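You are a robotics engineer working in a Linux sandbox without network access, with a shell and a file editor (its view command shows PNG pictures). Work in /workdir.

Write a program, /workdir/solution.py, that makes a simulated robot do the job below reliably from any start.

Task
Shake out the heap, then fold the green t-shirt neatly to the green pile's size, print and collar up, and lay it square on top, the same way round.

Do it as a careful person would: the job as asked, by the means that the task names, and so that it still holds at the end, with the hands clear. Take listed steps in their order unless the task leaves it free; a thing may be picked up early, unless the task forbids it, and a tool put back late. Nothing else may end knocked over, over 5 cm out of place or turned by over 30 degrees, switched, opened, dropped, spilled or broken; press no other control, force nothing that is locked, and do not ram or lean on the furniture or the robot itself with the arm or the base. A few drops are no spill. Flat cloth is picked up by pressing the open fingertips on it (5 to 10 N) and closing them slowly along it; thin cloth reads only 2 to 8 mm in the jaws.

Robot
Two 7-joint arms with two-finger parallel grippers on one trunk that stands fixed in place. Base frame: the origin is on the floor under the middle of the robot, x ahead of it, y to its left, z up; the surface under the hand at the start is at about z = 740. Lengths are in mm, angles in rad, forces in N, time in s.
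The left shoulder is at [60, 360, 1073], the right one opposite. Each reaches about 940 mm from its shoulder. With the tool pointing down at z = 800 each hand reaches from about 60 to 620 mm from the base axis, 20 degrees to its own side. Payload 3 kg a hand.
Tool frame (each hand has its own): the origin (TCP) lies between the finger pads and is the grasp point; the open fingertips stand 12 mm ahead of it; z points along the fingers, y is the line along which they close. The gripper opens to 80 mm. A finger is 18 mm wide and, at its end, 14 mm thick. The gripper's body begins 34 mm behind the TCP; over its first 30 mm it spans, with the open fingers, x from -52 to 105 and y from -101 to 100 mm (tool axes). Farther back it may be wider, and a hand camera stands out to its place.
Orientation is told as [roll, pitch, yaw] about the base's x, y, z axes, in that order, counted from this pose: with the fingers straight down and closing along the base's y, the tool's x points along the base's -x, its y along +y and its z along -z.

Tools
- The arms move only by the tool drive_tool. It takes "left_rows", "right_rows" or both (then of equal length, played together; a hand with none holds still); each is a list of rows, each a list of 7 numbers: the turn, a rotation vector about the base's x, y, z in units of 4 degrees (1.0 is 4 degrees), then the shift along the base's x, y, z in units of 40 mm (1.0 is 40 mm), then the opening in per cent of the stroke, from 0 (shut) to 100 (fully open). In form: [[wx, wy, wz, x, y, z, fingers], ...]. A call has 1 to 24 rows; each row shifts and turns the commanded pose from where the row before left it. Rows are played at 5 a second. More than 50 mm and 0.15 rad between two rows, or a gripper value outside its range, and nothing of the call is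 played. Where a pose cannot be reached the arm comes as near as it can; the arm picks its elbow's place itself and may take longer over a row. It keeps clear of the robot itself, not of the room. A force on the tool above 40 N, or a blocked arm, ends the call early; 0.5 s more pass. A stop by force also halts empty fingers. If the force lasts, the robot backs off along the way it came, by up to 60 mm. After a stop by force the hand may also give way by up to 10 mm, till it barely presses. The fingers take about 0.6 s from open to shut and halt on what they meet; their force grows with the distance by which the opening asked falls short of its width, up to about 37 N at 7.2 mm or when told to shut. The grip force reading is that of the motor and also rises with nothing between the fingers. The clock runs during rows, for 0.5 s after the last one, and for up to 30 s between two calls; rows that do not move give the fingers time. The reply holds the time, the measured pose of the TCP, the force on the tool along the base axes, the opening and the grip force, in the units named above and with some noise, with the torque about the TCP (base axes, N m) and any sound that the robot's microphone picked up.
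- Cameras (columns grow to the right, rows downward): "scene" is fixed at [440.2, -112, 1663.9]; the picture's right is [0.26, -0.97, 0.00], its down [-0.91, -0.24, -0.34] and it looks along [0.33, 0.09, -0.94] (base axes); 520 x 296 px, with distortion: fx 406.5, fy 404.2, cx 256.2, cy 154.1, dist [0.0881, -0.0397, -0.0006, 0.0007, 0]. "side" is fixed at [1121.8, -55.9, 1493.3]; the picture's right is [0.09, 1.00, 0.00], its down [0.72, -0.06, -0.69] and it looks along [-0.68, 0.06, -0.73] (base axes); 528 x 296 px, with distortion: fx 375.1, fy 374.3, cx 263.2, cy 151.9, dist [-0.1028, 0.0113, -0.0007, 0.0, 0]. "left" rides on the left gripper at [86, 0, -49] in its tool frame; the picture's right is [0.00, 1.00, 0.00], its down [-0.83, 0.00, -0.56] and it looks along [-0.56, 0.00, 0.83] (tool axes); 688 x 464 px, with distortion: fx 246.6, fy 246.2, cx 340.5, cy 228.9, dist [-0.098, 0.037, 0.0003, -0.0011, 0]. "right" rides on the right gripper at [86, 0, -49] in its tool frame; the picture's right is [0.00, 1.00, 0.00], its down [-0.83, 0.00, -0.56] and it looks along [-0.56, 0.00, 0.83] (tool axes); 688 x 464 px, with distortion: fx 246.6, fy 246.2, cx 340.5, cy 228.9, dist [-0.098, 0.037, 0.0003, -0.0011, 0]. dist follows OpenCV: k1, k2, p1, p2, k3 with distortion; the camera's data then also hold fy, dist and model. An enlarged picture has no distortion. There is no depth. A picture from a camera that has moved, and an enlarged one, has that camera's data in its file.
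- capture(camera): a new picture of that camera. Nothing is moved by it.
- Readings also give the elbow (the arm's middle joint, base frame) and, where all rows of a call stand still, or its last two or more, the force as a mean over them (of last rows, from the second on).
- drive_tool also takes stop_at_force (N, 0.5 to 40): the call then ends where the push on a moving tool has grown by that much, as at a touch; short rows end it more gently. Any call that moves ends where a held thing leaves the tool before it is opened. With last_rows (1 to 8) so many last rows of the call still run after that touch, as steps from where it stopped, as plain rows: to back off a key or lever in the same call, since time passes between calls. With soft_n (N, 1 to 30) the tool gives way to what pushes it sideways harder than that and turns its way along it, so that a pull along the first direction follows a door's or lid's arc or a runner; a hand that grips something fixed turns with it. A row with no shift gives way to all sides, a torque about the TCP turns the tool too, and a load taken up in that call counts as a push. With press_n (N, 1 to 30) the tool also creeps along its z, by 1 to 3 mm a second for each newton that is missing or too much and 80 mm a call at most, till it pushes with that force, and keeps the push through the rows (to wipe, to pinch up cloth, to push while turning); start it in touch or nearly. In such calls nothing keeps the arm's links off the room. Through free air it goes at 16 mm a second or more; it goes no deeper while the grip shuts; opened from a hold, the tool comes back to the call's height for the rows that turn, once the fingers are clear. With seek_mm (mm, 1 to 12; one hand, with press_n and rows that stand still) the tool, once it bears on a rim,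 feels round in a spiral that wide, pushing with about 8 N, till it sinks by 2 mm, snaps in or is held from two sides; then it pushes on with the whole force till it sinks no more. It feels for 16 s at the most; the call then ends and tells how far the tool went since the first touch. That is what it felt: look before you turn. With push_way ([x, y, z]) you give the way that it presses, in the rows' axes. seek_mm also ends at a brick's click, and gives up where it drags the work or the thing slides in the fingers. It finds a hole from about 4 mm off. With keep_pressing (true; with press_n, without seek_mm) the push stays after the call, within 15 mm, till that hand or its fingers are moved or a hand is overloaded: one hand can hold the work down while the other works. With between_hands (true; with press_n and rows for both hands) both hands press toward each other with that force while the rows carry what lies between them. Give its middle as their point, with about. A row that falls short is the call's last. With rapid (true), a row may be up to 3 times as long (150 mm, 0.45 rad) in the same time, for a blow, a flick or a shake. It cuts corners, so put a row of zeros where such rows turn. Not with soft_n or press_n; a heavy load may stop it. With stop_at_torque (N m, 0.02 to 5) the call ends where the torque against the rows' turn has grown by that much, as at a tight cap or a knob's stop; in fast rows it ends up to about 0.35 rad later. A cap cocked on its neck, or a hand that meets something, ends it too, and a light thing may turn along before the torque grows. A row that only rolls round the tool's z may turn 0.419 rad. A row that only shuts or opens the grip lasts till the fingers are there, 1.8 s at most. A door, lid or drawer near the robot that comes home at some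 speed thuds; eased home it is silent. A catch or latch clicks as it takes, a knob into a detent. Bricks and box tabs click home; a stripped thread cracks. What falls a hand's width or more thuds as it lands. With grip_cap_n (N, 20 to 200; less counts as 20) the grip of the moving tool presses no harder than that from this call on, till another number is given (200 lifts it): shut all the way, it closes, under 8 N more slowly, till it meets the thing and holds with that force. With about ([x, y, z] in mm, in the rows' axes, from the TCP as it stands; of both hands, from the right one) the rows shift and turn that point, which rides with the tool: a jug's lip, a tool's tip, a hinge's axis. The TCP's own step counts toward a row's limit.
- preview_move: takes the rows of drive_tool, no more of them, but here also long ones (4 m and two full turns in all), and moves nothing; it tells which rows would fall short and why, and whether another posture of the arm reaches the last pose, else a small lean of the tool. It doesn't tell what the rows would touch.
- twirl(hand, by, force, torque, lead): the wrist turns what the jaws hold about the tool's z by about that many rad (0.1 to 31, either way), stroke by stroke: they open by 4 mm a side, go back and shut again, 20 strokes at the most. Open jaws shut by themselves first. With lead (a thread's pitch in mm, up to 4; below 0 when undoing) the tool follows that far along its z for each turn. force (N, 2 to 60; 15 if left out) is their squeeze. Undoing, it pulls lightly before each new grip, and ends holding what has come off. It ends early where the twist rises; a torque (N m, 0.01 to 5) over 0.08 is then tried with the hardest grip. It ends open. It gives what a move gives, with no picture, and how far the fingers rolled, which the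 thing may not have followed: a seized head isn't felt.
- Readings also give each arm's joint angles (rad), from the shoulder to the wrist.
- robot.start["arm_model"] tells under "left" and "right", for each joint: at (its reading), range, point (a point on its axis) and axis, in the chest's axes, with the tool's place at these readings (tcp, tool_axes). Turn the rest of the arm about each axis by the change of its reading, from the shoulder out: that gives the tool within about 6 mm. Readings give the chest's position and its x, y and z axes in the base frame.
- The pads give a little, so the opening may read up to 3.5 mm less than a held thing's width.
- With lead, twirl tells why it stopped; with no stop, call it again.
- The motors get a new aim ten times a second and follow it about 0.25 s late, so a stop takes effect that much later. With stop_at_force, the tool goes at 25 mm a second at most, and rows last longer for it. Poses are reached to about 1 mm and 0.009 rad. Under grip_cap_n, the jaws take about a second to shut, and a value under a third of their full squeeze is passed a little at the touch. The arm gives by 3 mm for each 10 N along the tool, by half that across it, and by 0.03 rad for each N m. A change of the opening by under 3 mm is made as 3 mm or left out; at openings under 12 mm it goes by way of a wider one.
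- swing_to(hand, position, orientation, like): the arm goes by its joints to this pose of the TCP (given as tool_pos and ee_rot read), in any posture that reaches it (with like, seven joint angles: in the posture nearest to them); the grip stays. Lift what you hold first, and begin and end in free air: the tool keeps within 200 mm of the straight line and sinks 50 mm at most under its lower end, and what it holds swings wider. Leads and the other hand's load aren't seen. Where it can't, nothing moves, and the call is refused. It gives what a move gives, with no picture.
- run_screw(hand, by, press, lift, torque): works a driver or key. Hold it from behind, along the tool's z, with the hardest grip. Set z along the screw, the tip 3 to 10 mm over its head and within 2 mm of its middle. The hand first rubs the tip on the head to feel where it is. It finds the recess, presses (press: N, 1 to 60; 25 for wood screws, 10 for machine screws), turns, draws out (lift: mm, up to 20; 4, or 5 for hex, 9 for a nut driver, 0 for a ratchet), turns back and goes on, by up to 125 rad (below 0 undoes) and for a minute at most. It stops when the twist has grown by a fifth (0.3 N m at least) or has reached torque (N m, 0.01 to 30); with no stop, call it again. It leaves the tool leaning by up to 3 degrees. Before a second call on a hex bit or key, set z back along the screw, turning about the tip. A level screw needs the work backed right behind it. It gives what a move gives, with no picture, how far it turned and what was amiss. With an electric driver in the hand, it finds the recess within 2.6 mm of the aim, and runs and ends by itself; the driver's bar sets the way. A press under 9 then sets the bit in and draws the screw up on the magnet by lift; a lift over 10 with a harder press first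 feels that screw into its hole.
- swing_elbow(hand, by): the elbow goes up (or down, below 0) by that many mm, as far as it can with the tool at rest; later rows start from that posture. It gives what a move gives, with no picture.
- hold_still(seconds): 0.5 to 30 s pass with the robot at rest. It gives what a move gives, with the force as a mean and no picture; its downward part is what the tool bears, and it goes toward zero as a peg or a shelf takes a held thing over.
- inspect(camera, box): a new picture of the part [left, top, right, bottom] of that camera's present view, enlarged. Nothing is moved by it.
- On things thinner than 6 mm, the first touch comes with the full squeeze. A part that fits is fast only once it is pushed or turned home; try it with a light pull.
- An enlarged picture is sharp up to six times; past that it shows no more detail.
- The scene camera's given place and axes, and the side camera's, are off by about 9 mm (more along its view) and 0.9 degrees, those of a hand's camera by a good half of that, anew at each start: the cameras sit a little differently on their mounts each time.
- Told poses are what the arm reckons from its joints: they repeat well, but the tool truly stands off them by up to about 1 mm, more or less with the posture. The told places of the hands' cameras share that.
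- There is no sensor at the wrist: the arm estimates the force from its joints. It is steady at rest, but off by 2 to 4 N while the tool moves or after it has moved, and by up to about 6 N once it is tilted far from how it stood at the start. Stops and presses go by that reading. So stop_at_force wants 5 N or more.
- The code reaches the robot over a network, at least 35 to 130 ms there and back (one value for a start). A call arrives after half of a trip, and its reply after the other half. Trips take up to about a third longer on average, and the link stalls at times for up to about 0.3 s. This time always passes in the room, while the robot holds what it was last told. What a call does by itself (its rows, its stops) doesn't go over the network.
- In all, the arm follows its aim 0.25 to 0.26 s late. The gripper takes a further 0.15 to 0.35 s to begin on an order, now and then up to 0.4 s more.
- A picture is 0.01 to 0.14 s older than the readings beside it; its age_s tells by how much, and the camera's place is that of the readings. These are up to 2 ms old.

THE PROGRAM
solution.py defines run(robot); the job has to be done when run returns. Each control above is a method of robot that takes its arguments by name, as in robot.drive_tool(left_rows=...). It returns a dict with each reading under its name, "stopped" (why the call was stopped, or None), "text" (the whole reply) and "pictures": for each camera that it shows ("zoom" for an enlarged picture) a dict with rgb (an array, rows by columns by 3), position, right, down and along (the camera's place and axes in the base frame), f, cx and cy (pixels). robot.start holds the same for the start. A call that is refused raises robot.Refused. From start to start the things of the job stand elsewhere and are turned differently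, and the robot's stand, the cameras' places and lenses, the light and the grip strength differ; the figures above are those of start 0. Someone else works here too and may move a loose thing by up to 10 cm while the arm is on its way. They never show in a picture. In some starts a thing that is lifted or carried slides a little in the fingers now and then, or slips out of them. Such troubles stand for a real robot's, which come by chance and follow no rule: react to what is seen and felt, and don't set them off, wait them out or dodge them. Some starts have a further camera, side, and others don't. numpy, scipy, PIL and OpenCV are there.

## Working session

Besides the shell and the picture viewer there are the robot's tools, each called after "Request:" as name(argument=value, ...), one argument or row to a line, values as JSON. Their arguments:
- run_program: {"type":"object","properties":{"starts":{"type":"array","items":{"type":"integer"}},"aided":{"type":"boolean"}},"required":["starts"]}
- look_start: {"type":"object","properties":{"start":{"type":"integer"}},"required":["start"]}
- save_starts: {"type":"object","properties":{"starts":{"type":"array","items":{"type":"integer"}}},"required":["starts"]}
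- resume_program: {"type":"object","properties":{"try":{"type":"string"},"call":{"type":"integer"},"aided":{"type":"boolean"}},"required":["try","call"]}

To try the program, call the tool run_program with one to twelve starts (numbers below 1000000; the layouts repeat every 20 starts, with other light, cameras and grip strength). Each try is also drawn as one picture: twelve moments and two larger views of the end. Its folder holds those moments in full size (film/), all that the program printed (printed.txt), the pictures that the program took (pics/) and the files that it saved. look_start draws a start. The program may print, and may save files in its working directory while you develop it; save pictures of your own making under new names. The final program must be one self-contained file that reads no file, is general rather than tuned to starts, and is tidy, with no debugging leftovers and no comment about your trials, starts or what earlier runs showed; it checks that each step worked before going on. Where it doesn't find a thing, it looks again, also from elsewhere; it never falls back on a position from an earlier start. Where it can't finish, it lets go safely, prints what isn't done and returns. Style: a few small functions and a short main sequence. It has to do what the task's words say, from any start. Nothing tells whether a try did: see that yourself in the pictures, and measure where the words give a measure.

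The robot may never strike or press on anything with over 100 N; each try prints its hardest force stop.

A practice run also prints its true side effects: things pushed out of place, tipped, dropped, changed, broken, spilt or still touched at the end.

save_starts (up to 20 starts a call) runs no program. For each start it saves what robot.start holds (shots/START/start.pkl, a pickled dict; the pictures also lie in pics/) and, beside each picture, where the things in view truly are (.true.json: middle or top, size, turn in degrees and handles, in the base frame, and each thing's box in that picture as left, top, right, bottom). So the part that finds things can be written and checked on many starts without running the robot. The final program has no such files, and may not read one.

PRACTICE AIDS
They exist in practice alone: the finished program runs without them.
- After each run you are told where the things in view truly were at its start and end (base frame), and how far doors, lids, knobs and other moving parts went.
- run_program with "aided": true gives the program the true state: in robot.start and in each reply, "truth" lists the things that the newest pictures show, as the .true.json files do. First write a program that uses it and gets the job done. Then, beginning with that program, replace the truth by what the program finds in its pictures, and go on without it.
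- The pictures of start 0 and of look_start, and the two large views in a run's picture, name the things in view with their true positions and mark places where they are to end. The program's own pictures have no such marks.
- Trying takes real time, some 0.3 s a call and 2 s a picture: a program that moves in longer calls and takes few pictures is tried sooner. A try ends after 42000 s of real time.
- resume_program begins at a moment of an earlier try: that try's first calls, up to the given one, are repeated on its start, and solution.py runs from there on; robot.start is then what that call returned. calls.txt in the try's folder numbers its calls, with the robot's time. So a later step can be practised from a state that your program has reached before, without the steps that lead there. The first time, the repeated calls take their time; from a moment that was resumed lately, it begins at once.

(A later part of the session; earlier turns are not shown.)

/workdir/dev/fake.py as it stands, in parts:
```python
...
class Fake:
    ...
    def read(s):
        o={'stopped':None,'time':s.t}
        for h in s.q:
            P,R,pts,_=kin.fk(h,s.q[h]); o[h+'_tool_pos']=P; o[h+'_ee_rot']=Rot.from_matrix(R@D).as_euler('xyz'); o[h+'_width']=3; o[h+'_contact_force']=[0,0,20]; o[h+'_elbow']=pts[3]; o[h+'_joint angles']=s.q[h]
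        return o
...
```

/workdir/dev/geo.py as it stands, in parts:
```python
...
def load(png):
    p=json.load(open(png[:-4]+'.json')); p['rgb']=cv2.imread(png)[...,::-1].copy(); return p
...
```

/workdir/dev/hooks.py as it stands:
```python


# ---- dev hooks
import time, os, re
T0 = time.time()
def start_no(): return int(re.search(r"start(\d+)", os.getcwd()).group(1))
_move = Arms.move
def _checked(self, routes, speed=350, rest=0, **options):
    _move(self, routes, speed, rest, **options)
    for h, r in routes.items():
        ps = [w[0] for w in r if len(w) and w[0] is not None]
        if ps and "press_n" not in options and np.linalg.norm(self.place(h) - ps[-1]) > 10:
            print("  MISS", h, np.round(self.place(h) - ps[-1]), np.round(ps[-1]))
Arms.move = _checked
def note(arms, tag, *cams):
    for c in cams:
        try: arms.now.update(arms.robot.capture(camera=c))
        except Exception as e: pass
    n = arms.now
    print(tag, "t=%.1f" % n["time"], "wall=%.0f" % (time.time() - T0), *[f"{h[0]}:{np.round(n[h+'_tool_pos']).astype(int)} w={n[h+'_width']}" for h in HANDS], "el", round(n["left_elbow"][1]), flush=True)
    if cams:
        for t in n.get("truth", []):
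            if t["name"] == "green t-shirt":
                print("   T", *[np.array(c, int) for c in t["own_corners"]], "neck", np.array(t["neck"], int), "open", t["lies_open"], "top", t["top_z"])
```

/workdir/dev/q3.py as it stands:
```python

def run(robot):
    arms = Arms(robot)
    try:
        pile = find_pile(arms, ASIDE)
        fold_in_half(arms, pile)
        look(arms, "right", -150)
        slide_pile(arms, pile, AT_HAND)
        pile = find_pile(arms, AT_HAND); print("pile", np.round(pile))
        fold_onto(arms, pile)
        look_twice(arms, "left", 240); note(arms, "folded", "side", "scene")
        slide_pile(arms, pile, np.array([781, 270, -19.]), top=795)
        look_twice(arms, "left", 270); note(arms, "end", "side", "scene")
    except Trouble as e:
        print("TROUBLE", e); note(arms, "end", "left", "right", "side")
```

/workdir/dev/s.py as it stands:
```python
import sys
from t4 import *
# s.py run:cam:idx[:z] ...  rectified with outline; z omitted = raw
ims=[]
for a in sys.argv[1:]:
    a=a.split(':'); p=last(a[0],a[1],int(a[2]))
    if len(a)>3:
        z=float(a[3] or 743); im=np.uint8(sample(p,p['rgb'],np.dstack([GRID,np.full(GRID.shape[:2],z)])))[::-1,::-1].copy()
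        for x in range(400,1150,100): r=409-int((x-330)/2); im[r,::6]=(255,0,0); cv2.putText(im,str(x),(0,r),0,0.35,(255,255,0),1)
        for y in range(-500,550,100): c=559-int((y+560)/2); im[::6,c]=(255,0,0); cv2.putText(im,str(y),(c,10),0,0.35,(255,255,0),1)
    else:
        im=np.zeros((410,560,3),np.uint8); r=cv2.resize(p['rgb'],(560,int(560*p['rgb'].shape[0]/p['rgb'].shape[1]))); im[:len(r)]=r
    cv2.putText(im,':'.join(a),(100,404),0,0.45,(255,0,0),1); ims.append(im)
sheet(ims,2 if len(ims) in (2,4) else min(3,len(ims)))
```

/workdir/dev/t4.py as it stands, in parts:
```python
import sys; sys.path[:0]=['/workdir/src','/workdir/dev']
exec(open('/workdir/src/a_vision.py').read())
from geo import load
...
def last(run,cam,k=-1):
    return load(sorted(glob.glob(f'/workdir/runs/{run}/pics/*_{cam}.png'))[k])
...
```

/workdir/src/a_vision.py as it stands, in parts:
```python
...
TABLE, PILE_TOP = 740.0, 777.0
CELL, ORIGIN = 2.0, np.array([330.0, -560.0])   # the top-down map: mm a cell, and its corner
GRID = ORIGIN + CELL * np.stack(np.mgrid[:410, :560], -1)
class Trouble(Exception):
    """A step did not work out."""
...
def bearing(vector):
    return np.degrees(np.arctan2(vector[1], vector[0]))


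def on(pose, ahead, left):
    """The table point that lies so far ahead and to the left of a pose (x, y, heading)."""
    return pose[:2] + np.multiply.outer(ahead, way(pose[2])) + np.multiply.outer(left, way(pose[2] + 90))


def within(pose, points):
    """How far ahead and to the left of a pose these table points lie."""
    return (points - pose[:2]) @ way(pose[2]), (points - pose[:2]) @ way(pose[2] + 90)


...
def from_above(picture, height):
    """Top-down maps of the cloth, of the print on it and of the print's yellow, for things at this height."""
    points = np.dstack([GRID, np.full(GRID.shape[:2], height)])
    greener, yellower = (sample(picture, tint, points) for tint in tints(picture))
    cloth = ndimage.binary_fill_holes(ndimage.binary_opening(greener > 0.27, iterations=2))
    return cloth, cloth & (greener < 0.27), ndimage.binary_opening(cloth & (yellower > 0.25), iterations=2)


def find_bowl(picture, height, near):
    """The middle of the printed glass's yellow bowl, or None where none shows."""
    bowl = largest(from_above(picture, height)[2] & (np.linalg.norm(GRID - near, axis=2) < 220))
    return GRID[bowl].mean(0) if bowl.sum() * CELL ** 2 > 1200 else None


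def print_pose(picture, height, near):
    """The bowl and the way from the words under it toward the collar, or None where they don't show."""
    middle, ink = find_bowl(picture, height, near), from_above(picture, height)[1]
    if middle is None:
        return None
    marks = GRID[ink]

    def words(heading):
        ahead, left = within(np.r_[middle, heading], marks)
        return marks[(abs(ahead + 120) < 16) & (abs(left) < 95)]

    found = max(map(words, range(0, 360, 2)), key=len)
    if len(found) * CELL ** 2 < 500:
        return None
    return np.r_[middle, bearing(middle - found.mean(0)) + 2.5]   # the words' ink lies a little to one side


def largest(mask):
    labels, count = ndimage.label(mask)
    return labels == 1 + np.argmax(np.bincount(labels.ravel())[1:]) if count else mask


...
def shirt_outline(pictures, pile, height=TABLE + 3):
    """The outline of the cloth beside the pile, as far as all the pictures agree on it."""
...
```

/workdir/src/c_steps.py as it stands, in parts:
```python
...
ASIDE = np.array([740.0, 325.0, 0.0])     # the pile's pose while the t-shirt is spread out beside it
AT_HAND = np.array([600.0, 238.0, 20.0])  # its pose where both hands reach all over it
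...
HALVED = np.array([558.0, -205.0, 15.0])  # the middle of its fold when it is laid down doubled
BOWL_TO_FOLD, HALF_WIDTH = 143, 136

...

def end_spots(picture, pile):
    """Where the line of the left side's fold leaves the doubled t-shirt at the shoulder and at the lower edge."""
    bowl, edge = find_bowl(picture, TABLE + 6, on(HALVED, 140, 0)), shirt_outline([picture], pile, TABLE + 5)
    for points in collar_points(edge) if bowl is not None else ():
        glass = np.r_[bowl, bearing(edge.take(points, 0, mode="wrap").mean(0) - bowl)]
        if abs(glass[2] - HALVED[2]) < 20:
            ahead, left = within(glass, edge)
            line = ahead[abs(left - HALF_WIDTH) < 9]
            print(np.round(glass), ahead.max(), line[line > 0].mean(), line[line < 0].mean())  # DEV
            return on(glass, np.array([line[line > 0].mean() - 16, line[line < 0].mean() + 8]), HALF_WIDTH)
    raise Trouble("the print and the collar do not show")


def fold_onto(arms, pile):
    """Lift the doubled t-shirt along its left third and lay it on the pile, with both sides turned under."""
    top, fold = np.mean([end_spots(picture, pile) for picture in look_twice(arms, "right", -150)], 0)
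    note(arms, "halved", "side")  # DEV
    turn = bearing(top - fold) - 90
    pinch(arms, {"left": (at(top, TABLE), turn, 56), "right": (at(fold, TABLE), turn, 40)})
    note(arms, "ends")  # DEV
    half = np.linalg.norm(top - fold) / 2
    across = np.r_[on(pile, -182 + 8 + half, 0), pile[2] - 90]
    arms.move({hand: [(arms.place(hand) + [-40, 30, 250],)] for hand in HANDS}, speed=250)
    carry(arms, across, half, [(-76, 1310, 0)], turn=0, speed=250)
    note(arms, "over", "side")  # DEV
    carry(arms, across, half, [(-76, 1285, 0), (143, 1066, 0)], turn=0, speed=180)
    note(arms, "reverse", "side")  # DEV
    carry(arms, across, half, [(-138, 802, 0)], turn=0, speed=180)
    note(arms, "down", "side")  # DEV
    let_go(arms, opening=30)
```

View /workdir/dev/v.png

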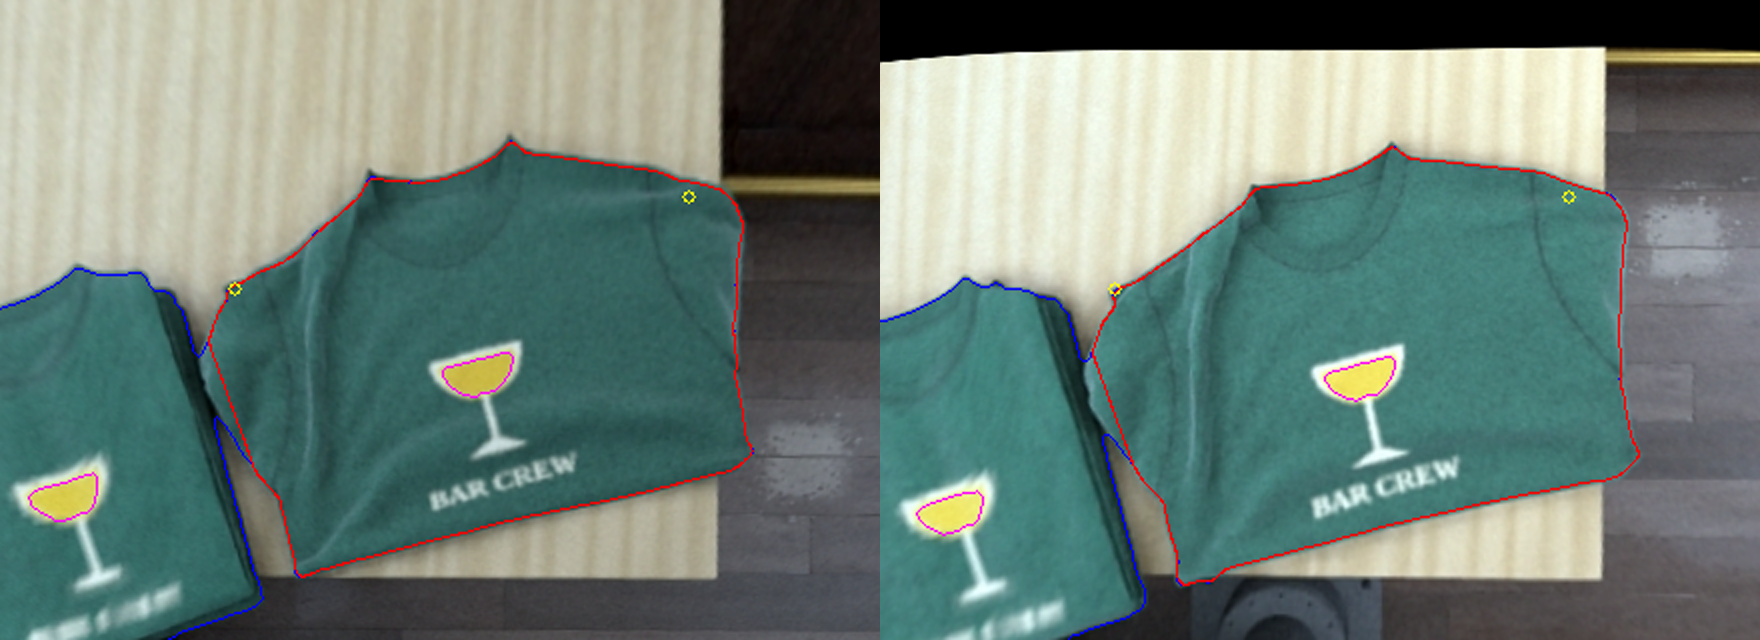

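```bash
cd /workdir; python3 - <<'E'
s=open('src/a_vision.py').read()
a=s.index('def find_bowl'); b=s.index('def largest')
s=s[:a]+'''def print_pose(picture, height, near):
    """The middle of the printed glass's yellow bowl and the way to the collar, or None where they don't show."""
    _, ink, yellow = from_above(picture, height)
    bowl = GRID[largest(yellow & (np.linalg.norm(GRID - near, axis=2) < 220))]
    if len(bowl) * CELL ** 2 < 1200:
        return None
    middle, marks = bowl.mean(0), GRID[ink]

    def words(heading):
        ahead, left = within(np.r_[middle, heading], marks)
        return marks[(abs(ahead + 120) < 16) & (abs(left) < 90)]

    found = max(map(words, range(0, 360, 2)), key=len)
    if len(found) * CELL ** 2 < 500:
        return None
    across = np.linalg.eigh(np.cov(found.T))[1][:, 0]
    return np.r_[middle, bearing(across * np.sign(across @ (middle - found.mean(0))))]


'''+s[b:]
open('src/a_vision.py','w').write(s)
s=open('src/c_steps.py').read()
a=s.index('def end_spots'); b=s.index('def fold_onto')
s=s[:a]+'''def end_spots(picture, pile):
    """Where the line of the left side's fold leaves the doubled t-shirt at the shoulder and at the lower edge."""
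    glass, edge = print_pose(picture, TABLE + 6, on(HALVED, 140, 0)), shirt_outline([picture], pile, TABLE + 5)
    if glass is None:
        raise Trouble("the print does not show")
    ahead, left = within(glass, edge)
    aside = left[np.argmax(np.where((left > 25) & (left < 125), ahead, 0))] + HALF_WIDTH - 70
    top, fold = ahead[abs(left - aside) < 5].max(), ahead[abs(left - HALF_WIDTH) < 5].min()
    print(np.round(glass), ahead.max(), aside, top, fold)  # DEV
    return on(glass, np.array([top - 18, fold + 8]), np.array([aside, HALF_WIDTH]))


'''+s[b:]
s=s.replace("BOWL_TO_FOLD, HALF_WIDTH = 143, 136","BOWL_TO_FOLD, HALF_WIDTH = 134, 136")
open('src/c_steps.py','w').write(s)
E
dev/mk.sh src/a_vision.py src/b_motion.py src/c_steps.py dev/hooks.py dev/q3.py; cd dev; cat > t5.py <<'E'
from t4 import *
import pickle,json
exec(open('/workdir/src/b_motion.py').read()); exec(open('/workdir/src/c_steps.py').read())
R=[]
for s in range(16):
    d=pickle.load(open(f'../shots/{s}/start.pkl','rb'))
    t=[x for x in json.load(open(f'../shots/{s}/pics/000_left.true.json'))['things'] if 'folded' in x['name']]; t.sort(key=lambda x:-x['centre'][2])
    pose=np.array([*t[0]['centre'][:2],t[0]['yaw']+90]); q=print_pose(d['pictures']['left'],777,pose[:2]); R.append(q[2]-pose[2])
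print(np.mean(R),np.std(R))
for r in ('023_start0','023_start11'):
    for k in (-2,-1):
        p=last(r,'right',k); g=print_pose(p,743,np.array([750,-115])); a,l=within(g,shirt_outline([p],ASIDE))
        print(np.round(g,1),np.round([a[(abs(l-136)<9)&(a>0)].mean(),a[(abs(l+136)<9)&(a>0)].mean(),l[abs(a+100)<9].max(),l[abs(a+220)<9].max(),l[abs(a+100)<9].min(),l[abs(a+220)<9].min()]))
for k in (-3,-2): print(end_spots(last('025_start11','right',k),AT_HAND))
E
python3 t5.py
```

```text
-0.027109726722131716 0.507165300800614
[ 742.4 -118.4    1.5] [ 175.  182.  231.  236. -215. -218.]
[ 752.5 -124.6    1.4] [ 175.  182.  231.  234. -217. -216.]
[ 7.549e+02 -1.038e+02  7.000e-01] [ 185.  191.  227.  228. -229. -225.]
[ 7.520e+02 -1.067e+02  5.000e-01] [ 184.  191.  226.  225. -232. -227.]
[ 694. -161.   16.] 218.59895190312108 113.58310264088252 185.25851648053947 -144.65032300668236
[[822.96995553  -5.12703134]
 [524.74997329 -67.80032866]]
[ 690. -163.   17.] 212.57831438210147 108.00268304069343 186.28713131262978 -144.4810245039014
[[819.97344266 -10.90353584]
 [520.15606731 -72.36100073]]
```

Request:
resume_program(
  try="023_start11",
  call=58,
  aided=true,
)

```text
start 11: the program ran to its end; ended at 157 s after 48 calls; force stops 1, the hardest at 44 N; side effects: staff pile was pushed out of place; staff tee is still touched; picture: runs/026_start11/film.png
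truly, at the start (base frame, mm): green t-shirt middle [682.0, -187.0, 784.0], its own corners (two of the hem, then the upper outer ends) [[588.0, -195.0, 743.0], [692.0, -169.0, 742.0], [601.0, -313.0, 752.0], [613.0, -128.0, 741.0]], the middle of its top edge [791.0, -219.0, 744.0], 12% lying open; folded green t-shirt middle [781.0, 270.0, 769.0], turned -109.0 degrees; folded green t-shirt middle [780.0, 271.0, 749.0], turned -112.0 degrees
truly, at the end (base frame, mm): green t-shirt middle [533.0, 218.0, 793.0], its own corners (two of the hem, then the upper outer ends) [[429.0, 126.0, 760.0], [480.0, 281.0, 781.0], [619.0, 267.0, 780.0], [628.0, 262.0, 794.0]], the middle of its top edge [752.0, 303.0, 781.0], 34% lying open; folded green t-shirt middle [597.0, 238.0, 769.0], turned -72.0 degrees; folded green t-shirt middle [602.0, 230.0, 749.0], turned -74.0 degrees; green pourer middle [610.0, 397.0, 456.0], turned -60.0 degrees; yellow pourer middle [610.0, 339.0, 456.0], turned 70.0 degrees; red pourer middle [610.0, 281.0, 456.0], turned -160.0 degrees; pourer block middle [610.0, 310.0, 428.0], turned 0.0 degrees; purple pourer middle [610.0, 223.0, 456.0], turned 130.0 degrees; black prep board middle [845.0, 320.0, 411.0], turned 0.0 degrees
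seams t=101.4 wall=128 l:[618 110 755] w=3.2 r:[ 622 -327  755] w=3.0 el 194
doubled t=106.3 wall=193 l:[ 867  112 1136] w=3.0 r:[ 983 -326 1134] w=2.8 el 217
   T [840 101 808] [ 946 -345  829] [1002 -352  906] [856 127 889] neck [ 923 -124  789] open 0.13 top 1136.0
laid t=110.4 wall=252 l:[499  14 763] w=3.2 r:[ 617 -424  762] w=2.8 el 174
   T [792  88 756] [ 871 -362  742] [ 839 -411  737] [717  93 741] neck [ 886 -131  742] open 0.49 top 767.0
pressed t=122.3 wall=291 l:[737 381 792] w=30.2 r:[603 219 790] w=29.8 el 299
slid t=124.9 wall=315 l:[574 293 792] w=28.6 r:[507  94 789] w=29.8 el 236
pile [603. 238.  19.]
[ 692. -166.   14.] 213.0891715054952 126.27469969898925 181.42250870979677 -142.01555286289297
[ 687. -169.   15.] 212.0371317286242 119.5874918971349 182.28098554551477 -140.2074153078898
halved t=134.3 wall=333 l:[ 591  230 1220] w=79.6 r:[ 590 -150 1220] w=79.8 el 335
   T [792  88 756] [ 871 -362  742] [ 839 -410  737] [712  89 746] neck [ 886 -131  742] open 0.49 top 774.0
ends t=145.5 wall=451 l:[816  -8 759] w=4.0 r:[530 -68 757] w=4.2 el 200
over t=151.1 wall=503 l:[ 694  350 1312] w=3.6 r:[ 414  252 1309] w=4.0 el 364
   T [ 373  337 1003] [482 324 833] [612 323 833] [ 579  365 1139] neck [ 727  307 1195] open 0.12 top 1323.0
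reverse t=154.0 wall=527 l:[ 766  143 1065] w=3.6 r:[ 485   46 1067] w=4.0 el 291
   T [427 121 779] [481 280 781] [620 266 784] [660 154 892] neck [796 107 946] open 0.2 top 1078.0
TROUBLE stopped in row 12 (left hand): the force on the tool passed its limit at 44 N (the readings are from after the stop); the commanded pose is now the measured one
end t=157.2 wall=580 l:[675 401 807] w=3.6 r:[397 305 810] w=4.0 el 380
   T [429 126 760] [480 281 781] [619 267 780] [628 262 794] neck [753 303 781] open 0.34 top 839.0
```

```bash
cd /workdir/dev; python3 s.py 026_start11:right:-2: 026_start11:side:-4 026_start11:side:-3 026_start11:side:-2 026_start11:side:-1 026_start11:right:-1; tail -22 ../runs/026_start11/calls.txt | awk '{printf "%s:%s:%s ", $1,$2,substr($4,1,3)}'
```

```text
85:126.0:dri 86:127.7:dri 87:127.7:cap 88:128.6:dri 89:128.7:cap 90:131.8:dri 91:131.9:cap 92:134.3:dri 93:134.7:cap 94:137.6:dri 95:138.8:dri 96:139.9:dri 97:145.5:dri 98:147.5:dri 99:151.1:dri 100:151.2:cap 101:154.0:dri 102:154.1:cap 103:157.2:dri 104:157.3:cap 105:157.4:cap 106:157.5:cap 
```

View /workdir/dev/v.png

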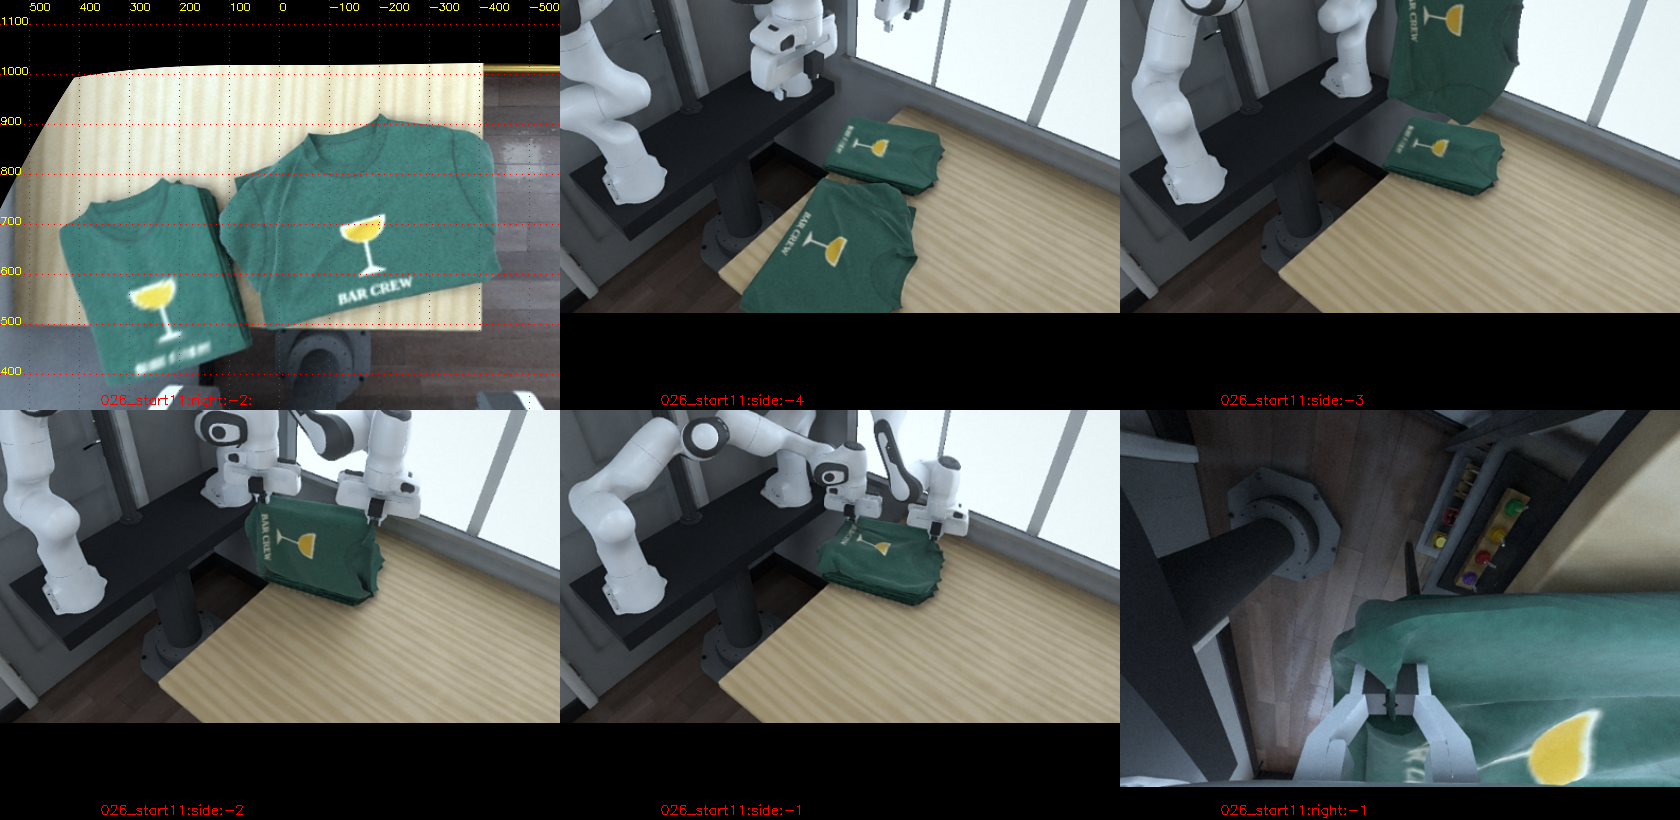

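```bash
cd /workdir/dev; tail -25 e8.py; tail -18 e9.py; tail -16 e10.py; for r in 012 013 014; do ls ../runs/${r}_start2/pics | grep png | tr '\n' ' '; echo; done
```

```text
def pair(b, pts, half, **k):
    """pts: (x, y, z, turn, lean, toward)"""
    out = {"left": [], "right": []}
    for x, y, z, turn, lean, toward in pts:
        d = half * np.array([-np.sin(np.radians(turn)), np.cos(np.radians(turn)), 0])
        s = np.clip(-turn / 90, 0, 1)
        out["left"].append((np.array([x, y, z]) + d, tool(turn + 62, lean, toward)))
        out["right"].append((np.array([x, y, z]) - d, Rot.from_euler("x", -22 * s, degrees=True).inv().as_matrix() @ tool(turn, lean * (1 - s), toward)))
    b.go(**out, **k)

def run(robot):
    b = Bot(robot)
    pinch2(b, right=([548, -25, TABLE + 2], tool(-90, 22, 90), 50), left=([787, -25, TABLE + 4], tool(-28, 12, -28), 40))
    if min(b.width(h) for h in HANDS) < 1: return
    pair(b, [(668, -25, 950, -90, 10, -28), (668, -25, 1180, -90, 10, -28)], 122, speed=200)
    b.snap("side", "scene"); b.say("hang"); b.truth(); joints(b)
    pair(b, [(700, -40, 1180, -45, 20, 0), (720, -60, 1180, 0, 30, 0)], 122, speed=300, hold=1)
    b.snap("side", "scene"); b.say("turned"); b.truth(); joints(b)
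    pair(b, [(900, -100, 1130, 0, 60, 0), (700, -100, 920, 0, 25, 0), (530, -100, 762, 0, 0, 0)], 122, speed=250)
    b.go(left=(None, None, 30), right=(None, None, 30))
    look(b, "left", "right"); b.snap("side", "scene")
    def side(pts, D=635, **k):
        b.go(right=[([x, -290, z], tool(90, tl)) for x, z, tl in pts], left=[([x, -290 + D, z], tool(-90, tl)) for x, z, tl in pts], **k)
    side([(970, 1265, 75)], speed=240, hold=1)
    side([(800, 1075, 45), (560, 830, 10), (510, 765, 0)], speed=250)
    side([(510, 760, 0)], D=620)
    b.go(left=(None, None, 30), right=(None, None, 30))
    t = look(b, "left", "right"); b.snap("side")
    f, a = pose_of((0, 11), t["neck"], (345, 160), t["own_corners"][3])
    ps = np.array([*f(270, 125), TABLE]); ph = np.array(t["own_corners"][0]) + [-5, -5, -2]
    print(ps, ph, a)
    pinch2(b, right=(ps, reach("right", ps + [0, 0, 14], 0), 45), left=(ph, reach("left", ph + [0, 0, 14], 0), 45))
    fold = 505 + 286
    def arc(p, x, z):
        r = (p[0] - x) / 2
        return [([x + r + r * np.cos(t), p[1], p[2] + 14 + (z - p[2]) * t / np.pi + (15 + 0.7 * r) * np.sin(t)], tool(0, 15 - 25 * t / np.pi)) for t in np.linspace(0, np.pi, 6)[1:]]
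    b.go(speed=150, right=arc(ps, 2 * fold - ps[0] + 5, 748), left=arc(ph, 2 * fold - ph[0] - 25, ph[2] + 6))
    b.go(left=(None, None, 30), right=(None, None, 30))
    t = look(b, "left", "right"); b.snap("side", "scene")
    else:
        z = 777 if start_no() == 14 else 757
        def poses(c, a, gap, z):
            return dict(left=([*(c + turn(a) @ [-110, 152 + gap]), z], tool(90 + a), 50), right=([*(c + turn(a) @ [-110, -152 - gap]), z], tool(-90 + a), 50))
        b.go(speed=300, **poses(c, a, 20, 900))
        b.go(speed=200, **poses(c, a, 20, z)); b.say("down")
        for gap in (5, 0, -3):
            b.go(speed=50, **poses(c, a, gap, z)); b.say("gap %d" % gap)
        piles(b)
        c2 = c + [-30, -100]
        b.go(speed=80, **poses(c2, a, -3, z)); b.say("moved"); piles(b)
        ways = [poses(c2, a - t, -3, z) for t in range(5, 46, 5)]
        b.go(speed=80, **{h: [w[h] for w in ways] for h in HANDS}); b.say("turned"); piles(b); joints(b)
        b.snap("left", "right")
        b.go(speed=50, **poses(c2, a - 45, 15, z))
        b.go(speed=200, **poses(c2, a - 45, 15, 900)); piles(b)
101_side.png 102_scene.png 104_side.png 105_scene.png 110_left.png 111_right.png 112_side.png 113_scene.png 
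100_side.png 101_scene.png 103_side.png 104_scene.png 109_left.png 110_right.png 111_side.png 112_scene.png 
091_left.png 092_right.png 093_side.png 104_left.png 105_right.png 106_side.png 107_scene.png 
```

```bash
cd /workdir; ls; ls src dev runs | head -120; wc -l src/*
```

```text
dev
pics
runs
shots
solution.py
src
start0
dev:
base.py
chain.py
e1.py
e10.py
e11.py
e12.py
e2.py
e3.py
e4.py
e5.py
e6.py
e7.py
e8.py
e9.py
fake.py
geo.py
hooks.py
kin.py
m.py
m_left.png
m_right.png
m_scene.png
m_side.png
mk.sh
mont.py
o.png
p0.py
p1.py
p2.py
q1.py
q2.py
q3.py
s.py
seg.py
show.py
t1.py
t2.py
t3.py
t4.py
t5.py
t6.py
t7.py
v.png
v2.png

runs:
002_start1
003_start1
004_start1
004_start2
004_start4
004_start7
005_start0
005_start1
005_start10
005_start11
005_start14
005_start16
005_start2
005_start3
005_start4
005_start5
005_start7
005_start9
006_start2
007_start0
008_start0
009_start2
010_start2
011_start2
012_start2
013_start2
014_start2
015_start10
015_start14
015_start8
016_start0
016_start1
016_start2
016_start3
017_start11
017_start14
017_start18
017_start5
018_start11
018_start2
019_start11
020_start11
021_start2
022_start0
022_start11
022_start4
022_start5
023_start0
023_start11
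023_start4
023_start5
024_start11
025_start11
026_start11

src:
a_vision.py
b_motion.py
c_steps.py
  144 src/a_vision.py
  140 src/b_motion.py
  147 src/c_steps.py
  431 total
```

```bash
cd /workdir; cat src/a_vision.py src/b_motion.py
```

```text
"""Shake out a heaped t-shirt, fold it and lay it square on its pile."""
from itertools import zip_longest

import cv2
import numpy as np
from scipy import ndimage, optimize
from scipy.spatial.transform import Rotation as Rot, Slerp

HANDS = ("left", "right")
SHOULDER = {"left": np.array([60, 360, 1073]), "right": np.array([60, -360, 1073])}
TABLE, PILE_TOP = 740.0, 777.0
CELL, ORIGIN = 2.0, np.array([330.0, -560.0])   # the top-down map: mm a cell, and its corner
GRID = ORIGIN + CELL * np.stack(np.mgrid[:410, :560], -1)


class Trouble(Exception):
    """A step did not work out."""


# ---------------------------------------------------------------- seeing

def way(angle):
    return np.array([np.cos(np.radians(angle)), np.sin(np.radians(angle))])


def bearing(vector):
    return np.degrees(np.arctan2(vector[1], vector[0]))


def on(pose, ahead, left):
    """The table point that lies so far ahead and to the left of a pose (x, y, heading)."""
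    return pose[:2] + np.multiply.outer(ahead, way(pose[2])) + np.multiply.outer(left, way(pose[2] + 90))


def within(pose, points):
    """How far ahead and to the left of a pose these table points lie."""
    return (points - pose[:2]) @ way(pose[2]), (points - pose[:2]) @ way(pose[2] + 90)


def sample(picture, image, points):
    """What an image that belongs to this picture shows at these base-frame points."""
    d = points - picture["position"]
    depth = np.maximum(d @ picture["along"], 1)
    x, y = d @ picture["right"] / depth, d @ picture["down"] / depth
    k1, k2, p1, p2, k3 = picture["dist"]
    r2 = x * x + y * y
    gain = 1 + r2 * (k1 + r2 * (k2 + r2 * k3))
    u = picture["f"] * (x * gain + 2 * p1 * x * y + p2 * (r2 + 2 * x * x)) + picture["cx"]
    v = picture["fy"] * (y * gain + 2 * p2 * x * y + p1 * (r2 + 2 * y * y)) + picture["cy"]
    return cv2.remap(np.float32(image), np.float32(np.where(r2 < 3.5, u, -9)), np.float32(v), cv2.INTER_LINEAR)


def tints(picture):
    """How much greener and how much yellower than the table each pixel is."""
    red, green, blue = np.moveaxis(np.log(cv2.GaussianBlur(np.float32(picture["rgb"]), (0, 0), 0.7) + 8), 2, 0)
    table = np.dstack([GRID, np.full(GRID.shape[:2], TABLE)])[80:, 90:520:]
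    seen = sample(picture, np.ones_like(red), table) > 0.99
    return [tint - np.percentile(sample(picture, tint, table)[seen], share)
            for tint, share in ((green - red, 15), (green - blue, 85))]


def from_above(picture, height):
    """Top-down maps of the cloth, of the print on it and of the print's yellow, for things at this height."""
    points = np.dstack([GRID, np.full(GRID.shape[:2], height)])
    greener, yellower = (sample(picture, tint, points) for tint in tints(picture))
    cloth = ndimage.binary_fill_holes(ndimage.binary_opening(greener > 0.27, iterations=2))
    return cloth, cloth & (greener < 0.27), ndimage.binary_opening(cloth & (yellower > 0.25), iterations=2)


def print_pose(picture, height, near):
    """The middle of the printed glass's yellow bowl and the way to the collar, or None where they don't show."""
    _, ink, yellow = from_above(picture, height)
    bowl = GRID[largest(yellow & (np.linalg.norm(GRID - near, axis=2) < 220))]
    if len(bowl) * CELL ** 2 < 1200:
        return None
    middle, marks = bowl.mean(0), GRID[ink]

    def words(heading):
        ahead, left = within(np.r_[middle, heading], marks)
        return marks[(abs(ahead + 120) < 16) & (abs(left) < 90)]

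    found = max(map(words, range(0, 360, 2)), key=len)
    if len(found) * CELL ** 2 < 500:
        return None
    across = np.linalg.eigh(np.cov(found.T))[1][:, 0]
    return np.r_[middle, bearing(across * np.sign(across @ (middle - found.mean(0))))]


def largest(mask):
    labels, count = ndimage.label(mask)
    return labels == 1 + np.argmax(np.bincount(labels.ravel())[1:]) if count else mask


def outline(mask):
    """The edge of a mask's largest patch as table points 1 mm apart, running anticlockwise."""
    cells = max(cv2.findContours(np.uint8(mask), cv2.RETR_EXTERNAL, cv2.CHAIN_APPROX_NONE)[0], key=len)[:, 0]
    points = ndimage.gaussian_filter1d(ORIGIN + CELL * cells[:, ::-1], 1.5, axis=0, mode="wrap")
    run = np.r_[0, np.cumsum(np.linalg.norm(np.diff(points, axis=0), axis=1))]
    return np.column_stack([np.interp(np.arange(run[-1]), run, axis) for axis in points.T])


def shirt_outline(pictures, pile, height=TABLE + 3):
    """The outline of the cloth beside the pile, as far as all the pictures agree on it."""
    def off_pile(points):
        ahead, left = within(pile, points)
        return (abs(ahead) > 200) | (abs(left) > 160)

    cloth = off_pile(GRID)
    for picture in pictures:
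        eye = picture["position"]
        cloth &= from_above(picture, height)[0]
        cloth &= off_pile(eye[:2] + (GRID - eye[:2]) * (eye[2] - PILE_TOP) / (eye[2] - height))
    cloth = largest(ndimage.binary_opening(cloth, iterations=3))
    if cloth.sum() * CELL ** 2 < 10000:
        raise Trouble("the t-shirt is not in sight")
    return outline(cloth)


def best_tip(edge, merit):
    """The point of an outline that is best by this merit and by how pointed it is, and the way into the cloth."""
    inward = (np.roll(edge, 50, 0) + np.roll(edge, -50, 0)) / 2 - edge
    best = np.argmax(merit + 2 * np.linalg.norm(inward, axis=1))
    return edge[best], bearing(inward[best])


def lowest_hanging(picture, hand):
    """The height of the lower end of the cloth that hangs from a hand."""
    height, aside = np.mgrid[TABLE + 10:1150:CELL, -250:250:CELL]
    plane = np.dstack([on(np.r_[hand[:2], bearing(hand - picture["position"])], 0, aside), height])
    cloth = ndimage.binary_opening(sample(picture, tints(picture)[0], plane) > 0.27, iterations=3)
    if not cloth.any():
        raise Trouble("the t-shirt does not hang from the hand")
    return height[cloth].min()


def collar_points(edge):
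    """Where along an outline the collar's right and left points are, with the neck's notch between them."""
    hull = np.sort(cv2.convexHull(np.float32(edge), returnPoints=False)[:, 0])
    for right, left in zip(hull, np.r_[hull[1:], hull[0] + len(edge)]):
        span = edge.take(range(right, left + 1), 0, mode="wrap")
        chord = span[-1] - span[0]
        along, depth = within(np.r_[span[0], bearing(chord)], span)
        if 115 < along[-1] < 175 and 12 < depth.max() < 50 and 0.25 < along[depth.argmax()] / along[-1] < 0.75:
            yield right, left


# ---------------------------------------------------------------- moving

def tool(turn=0.0, lean=0.0, toward=0.0):
    """Fingers down and closing along the heading turn + 90, then leaning toward a heading (degrees)."""
    return Rot.from_euler("ZYZ", [toward, -lean, turn - toward], degrees=True) * Rot.from_euler("y", np.pi)


def at(point, height):
    return np.array([point[0], point[1], height], float)


class Arms:
    """The robot with its latest readings, moved along waypoints of (place, orientation, opening)."""

    def __init__(self, robot):
        self.robot, self.now = robot, dict(robot.start)
        self.opening = {hand: self.width(hand) * (self.width(hand) > 15) for hand in HANDS}

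    def place(self, hand):
        return np.array(self.now[hand + "_tool_pos"], float)

    def width(self, hand):
        return self.now[hand + "_width"]

    def state(self, hand):
        return self.place(hand), Rot.from_euler("xyz", self.now[hand + "_ee_rot"]) * tool(), self.opening[hand]

    def picture(self, hand):
        self.now.update(self.robot.capture(camera=hand))
        return self.now["pictures"][hand]

    def move(self, routes, speed=350, rest=0, **options):
        """Play one list of waypoints a hand, together. What a waypoint leaves out or gives as None stays."""
        keys = {hand: [self.state(hand)] for hand in routes}
        for hand, route in routes.items():
            for waypoint in route:
                keys[hand].append([old if new is None else new for old, new in zip_longest(keys[hand][-1], waypoint)])
        lengths = np.max([[max(np.linalg.norm(b[0] - a[0]), 330 * (b[1] * a[1].inv()).magnitude(), 0.001)
                           for a, b in zip(key, key[1:])] for key in keys.values()], 0)
        marks = np.r_[0, np.cumsum(lengths)]
        steps = np.ones(int(np.ceil(marks[-1] / (speed / 5))))
        if speed > 150 and len(steps) > 2:
            steps = np.r_[0.5, steps[1:], 0.5]
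        times = np.r_[0, np.cumsum(steps) / steps.sum(), [1] * rest].clip(0, 1) * marks[-1]
        rows = {}
        for hand, key in keys.items():
            places, turns, openings = zip(*key)
            turns = Slerp(marks, Rot.concatenate(turns))(times)
            rows[hand] = np.column_stack([
                (turns[1:] * turns[:-1].inv()).as_rotvec(degrees=True) / 4,
                np.diff([np.interp(times, marks, axis) for axis in np.transpose(places)]).T / 40,
                np.minimum(100, np.take(openings, np.searchsorted(marks, times[1:])) / 0.8)])
            self.opening[hand] = openings[-1]
        if max(np.linalg.norm(row.reshape(2, 3) / [[2.13], [1.245]], axis=1).max()
               for part in rows.values() for row in part[:, :6]) > 1:
            options["rapid"] = True
        for first in range(0, len(times) - 1, 24):
            self.now.update(self.robot.drive_tool(
                **{hand + "_rows": part[first:first + 24].tolist() for hand, part in rows.items()}, **options))
            if self.now["stopped"]:
                raise Trouble(self.now["stopped"])

    def rise(self, hands, by, **options):
        self.move({hand: [(self.place(hand) + [0, 0, by],)] for hand in hands}, **options)


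def in_reach(hand, point, orientations):
    """The first of these orientations in which the arm reaches the point, or else the one that comes nearest."""
    def stretch(orientation):
        fingers = orientation.apply([0, 0, 1])
        flange = point - 213 * fingers - SHOULDER[hand]
        return np.hypot(flange @ fingers, np.linalg.norm(np.cross(flange, fingers)) - 88)

    return min(orientations, key=lambda orientation: max(stretch(orientation), 705))


def level(turn):
    """Orientations near a turn in which both fingertips stand at the same height, the most upright first."""
    return [tool(turn + off, lean, turn + off) for off in (0, 10, -10, 20, -20, 30, -30)
            for lean in (0, 5, -5, 10, -10, 15, -15, 20, -20, -25, -30)]


def press(arms, hands, force, **options):
    """Creep down until each hand bears on what lies under it."""
    for _ in range(3):
        arms.move({hand: [()] for hand in hands}, rest=2, press_n=force, **options)
        if min(arms.now[hand + "_contact_force"][2] for hand in hands) > 0.65 * force:
            return


def pinch(arms, spots):
    """Press open fingers on cloth and shut them. Spots: hand -> (point on the surface, turn, opening)."""
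    arms.move({hand: [(point + [0, 0, 110], in_reach(hand, point + [0, 0, 15], level(turn)), opening),
                      (point + [0, 0, 40],)] for hand, (point, turn, opening) in spots.items()})
    arms.move({hand: [(spot[0] + [0, 0, 15],)] for hand, spot in spots.items()}, speed=120)
    press(arms, spots, 7)
    arms.move({hand: [(None, None, 0)] for hand in spots}, press_n=7)
    check_hold(arms, spots)


def check_hold(arms, hands):
    for hand in hands:
        if arms.width(hand) < 1:
            raise Trouble(f"the {hand} hand holds no cloth")


def let_go(arms, hands=HANDS, opening=40):
    arms.move({hand: [(None, None, opening)] for hand in hands})
    arms.move({hand: [(arms.place(hand) + [-20, 0, 90],)] for hand in hands}, speed=300)


def look(arms, hand, y):
    """A picture of the table from high above this y, with the other hand out of the way."""
    sides = {"left": max(y + 380, 220), "right": min(y - 380, -220), hand: y}
    arms.move({each: [(at((590, sides[each]), 1220), tool(0, -5), 80)] for each in HANDS}, speed=600)
    return arms.picture(hand)


def look_twice(arms, hand, y):
    """Pictures from the near and the far side, in which the errors of the camera's mount are opposite."""
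    near, side = look(arms, hand, y), (1 if hand == "right" else -1)
    halfway, start = (at((650, y), 1210), tool(90 * side)), arms.state(hand)
    arms.move({hand: [halfway, (at((700, y), 1190), tool(180, 15))]}, speed=700)
    far = arms.picture(hand)
    arms.move({hand: [halfway, start]}, speed=700)
    return [near, far]


def carry(arms, pose, half, path, turn=-90, **options):
    """Move both hands, half to each side of a pose's middle line, along (ahead, height, lean) waypoints."""
    def waypoint(hand, aside, ahead, height, lean):
        point = at(on(pose, ahead, aside), height)
        return point, in_reach(hand, point, [tool(pose[2] + turn, lean + more, pose[2])
                                             for more in sorted(range(-65, 66, 5), key=abs)])

    arms.move({hand: [waypoint(hand, aside, *step) for step in path] for hand, aside in zip(HANDS, (half, -half))},
              **options)
    check_hold(arms, HANDS)
```

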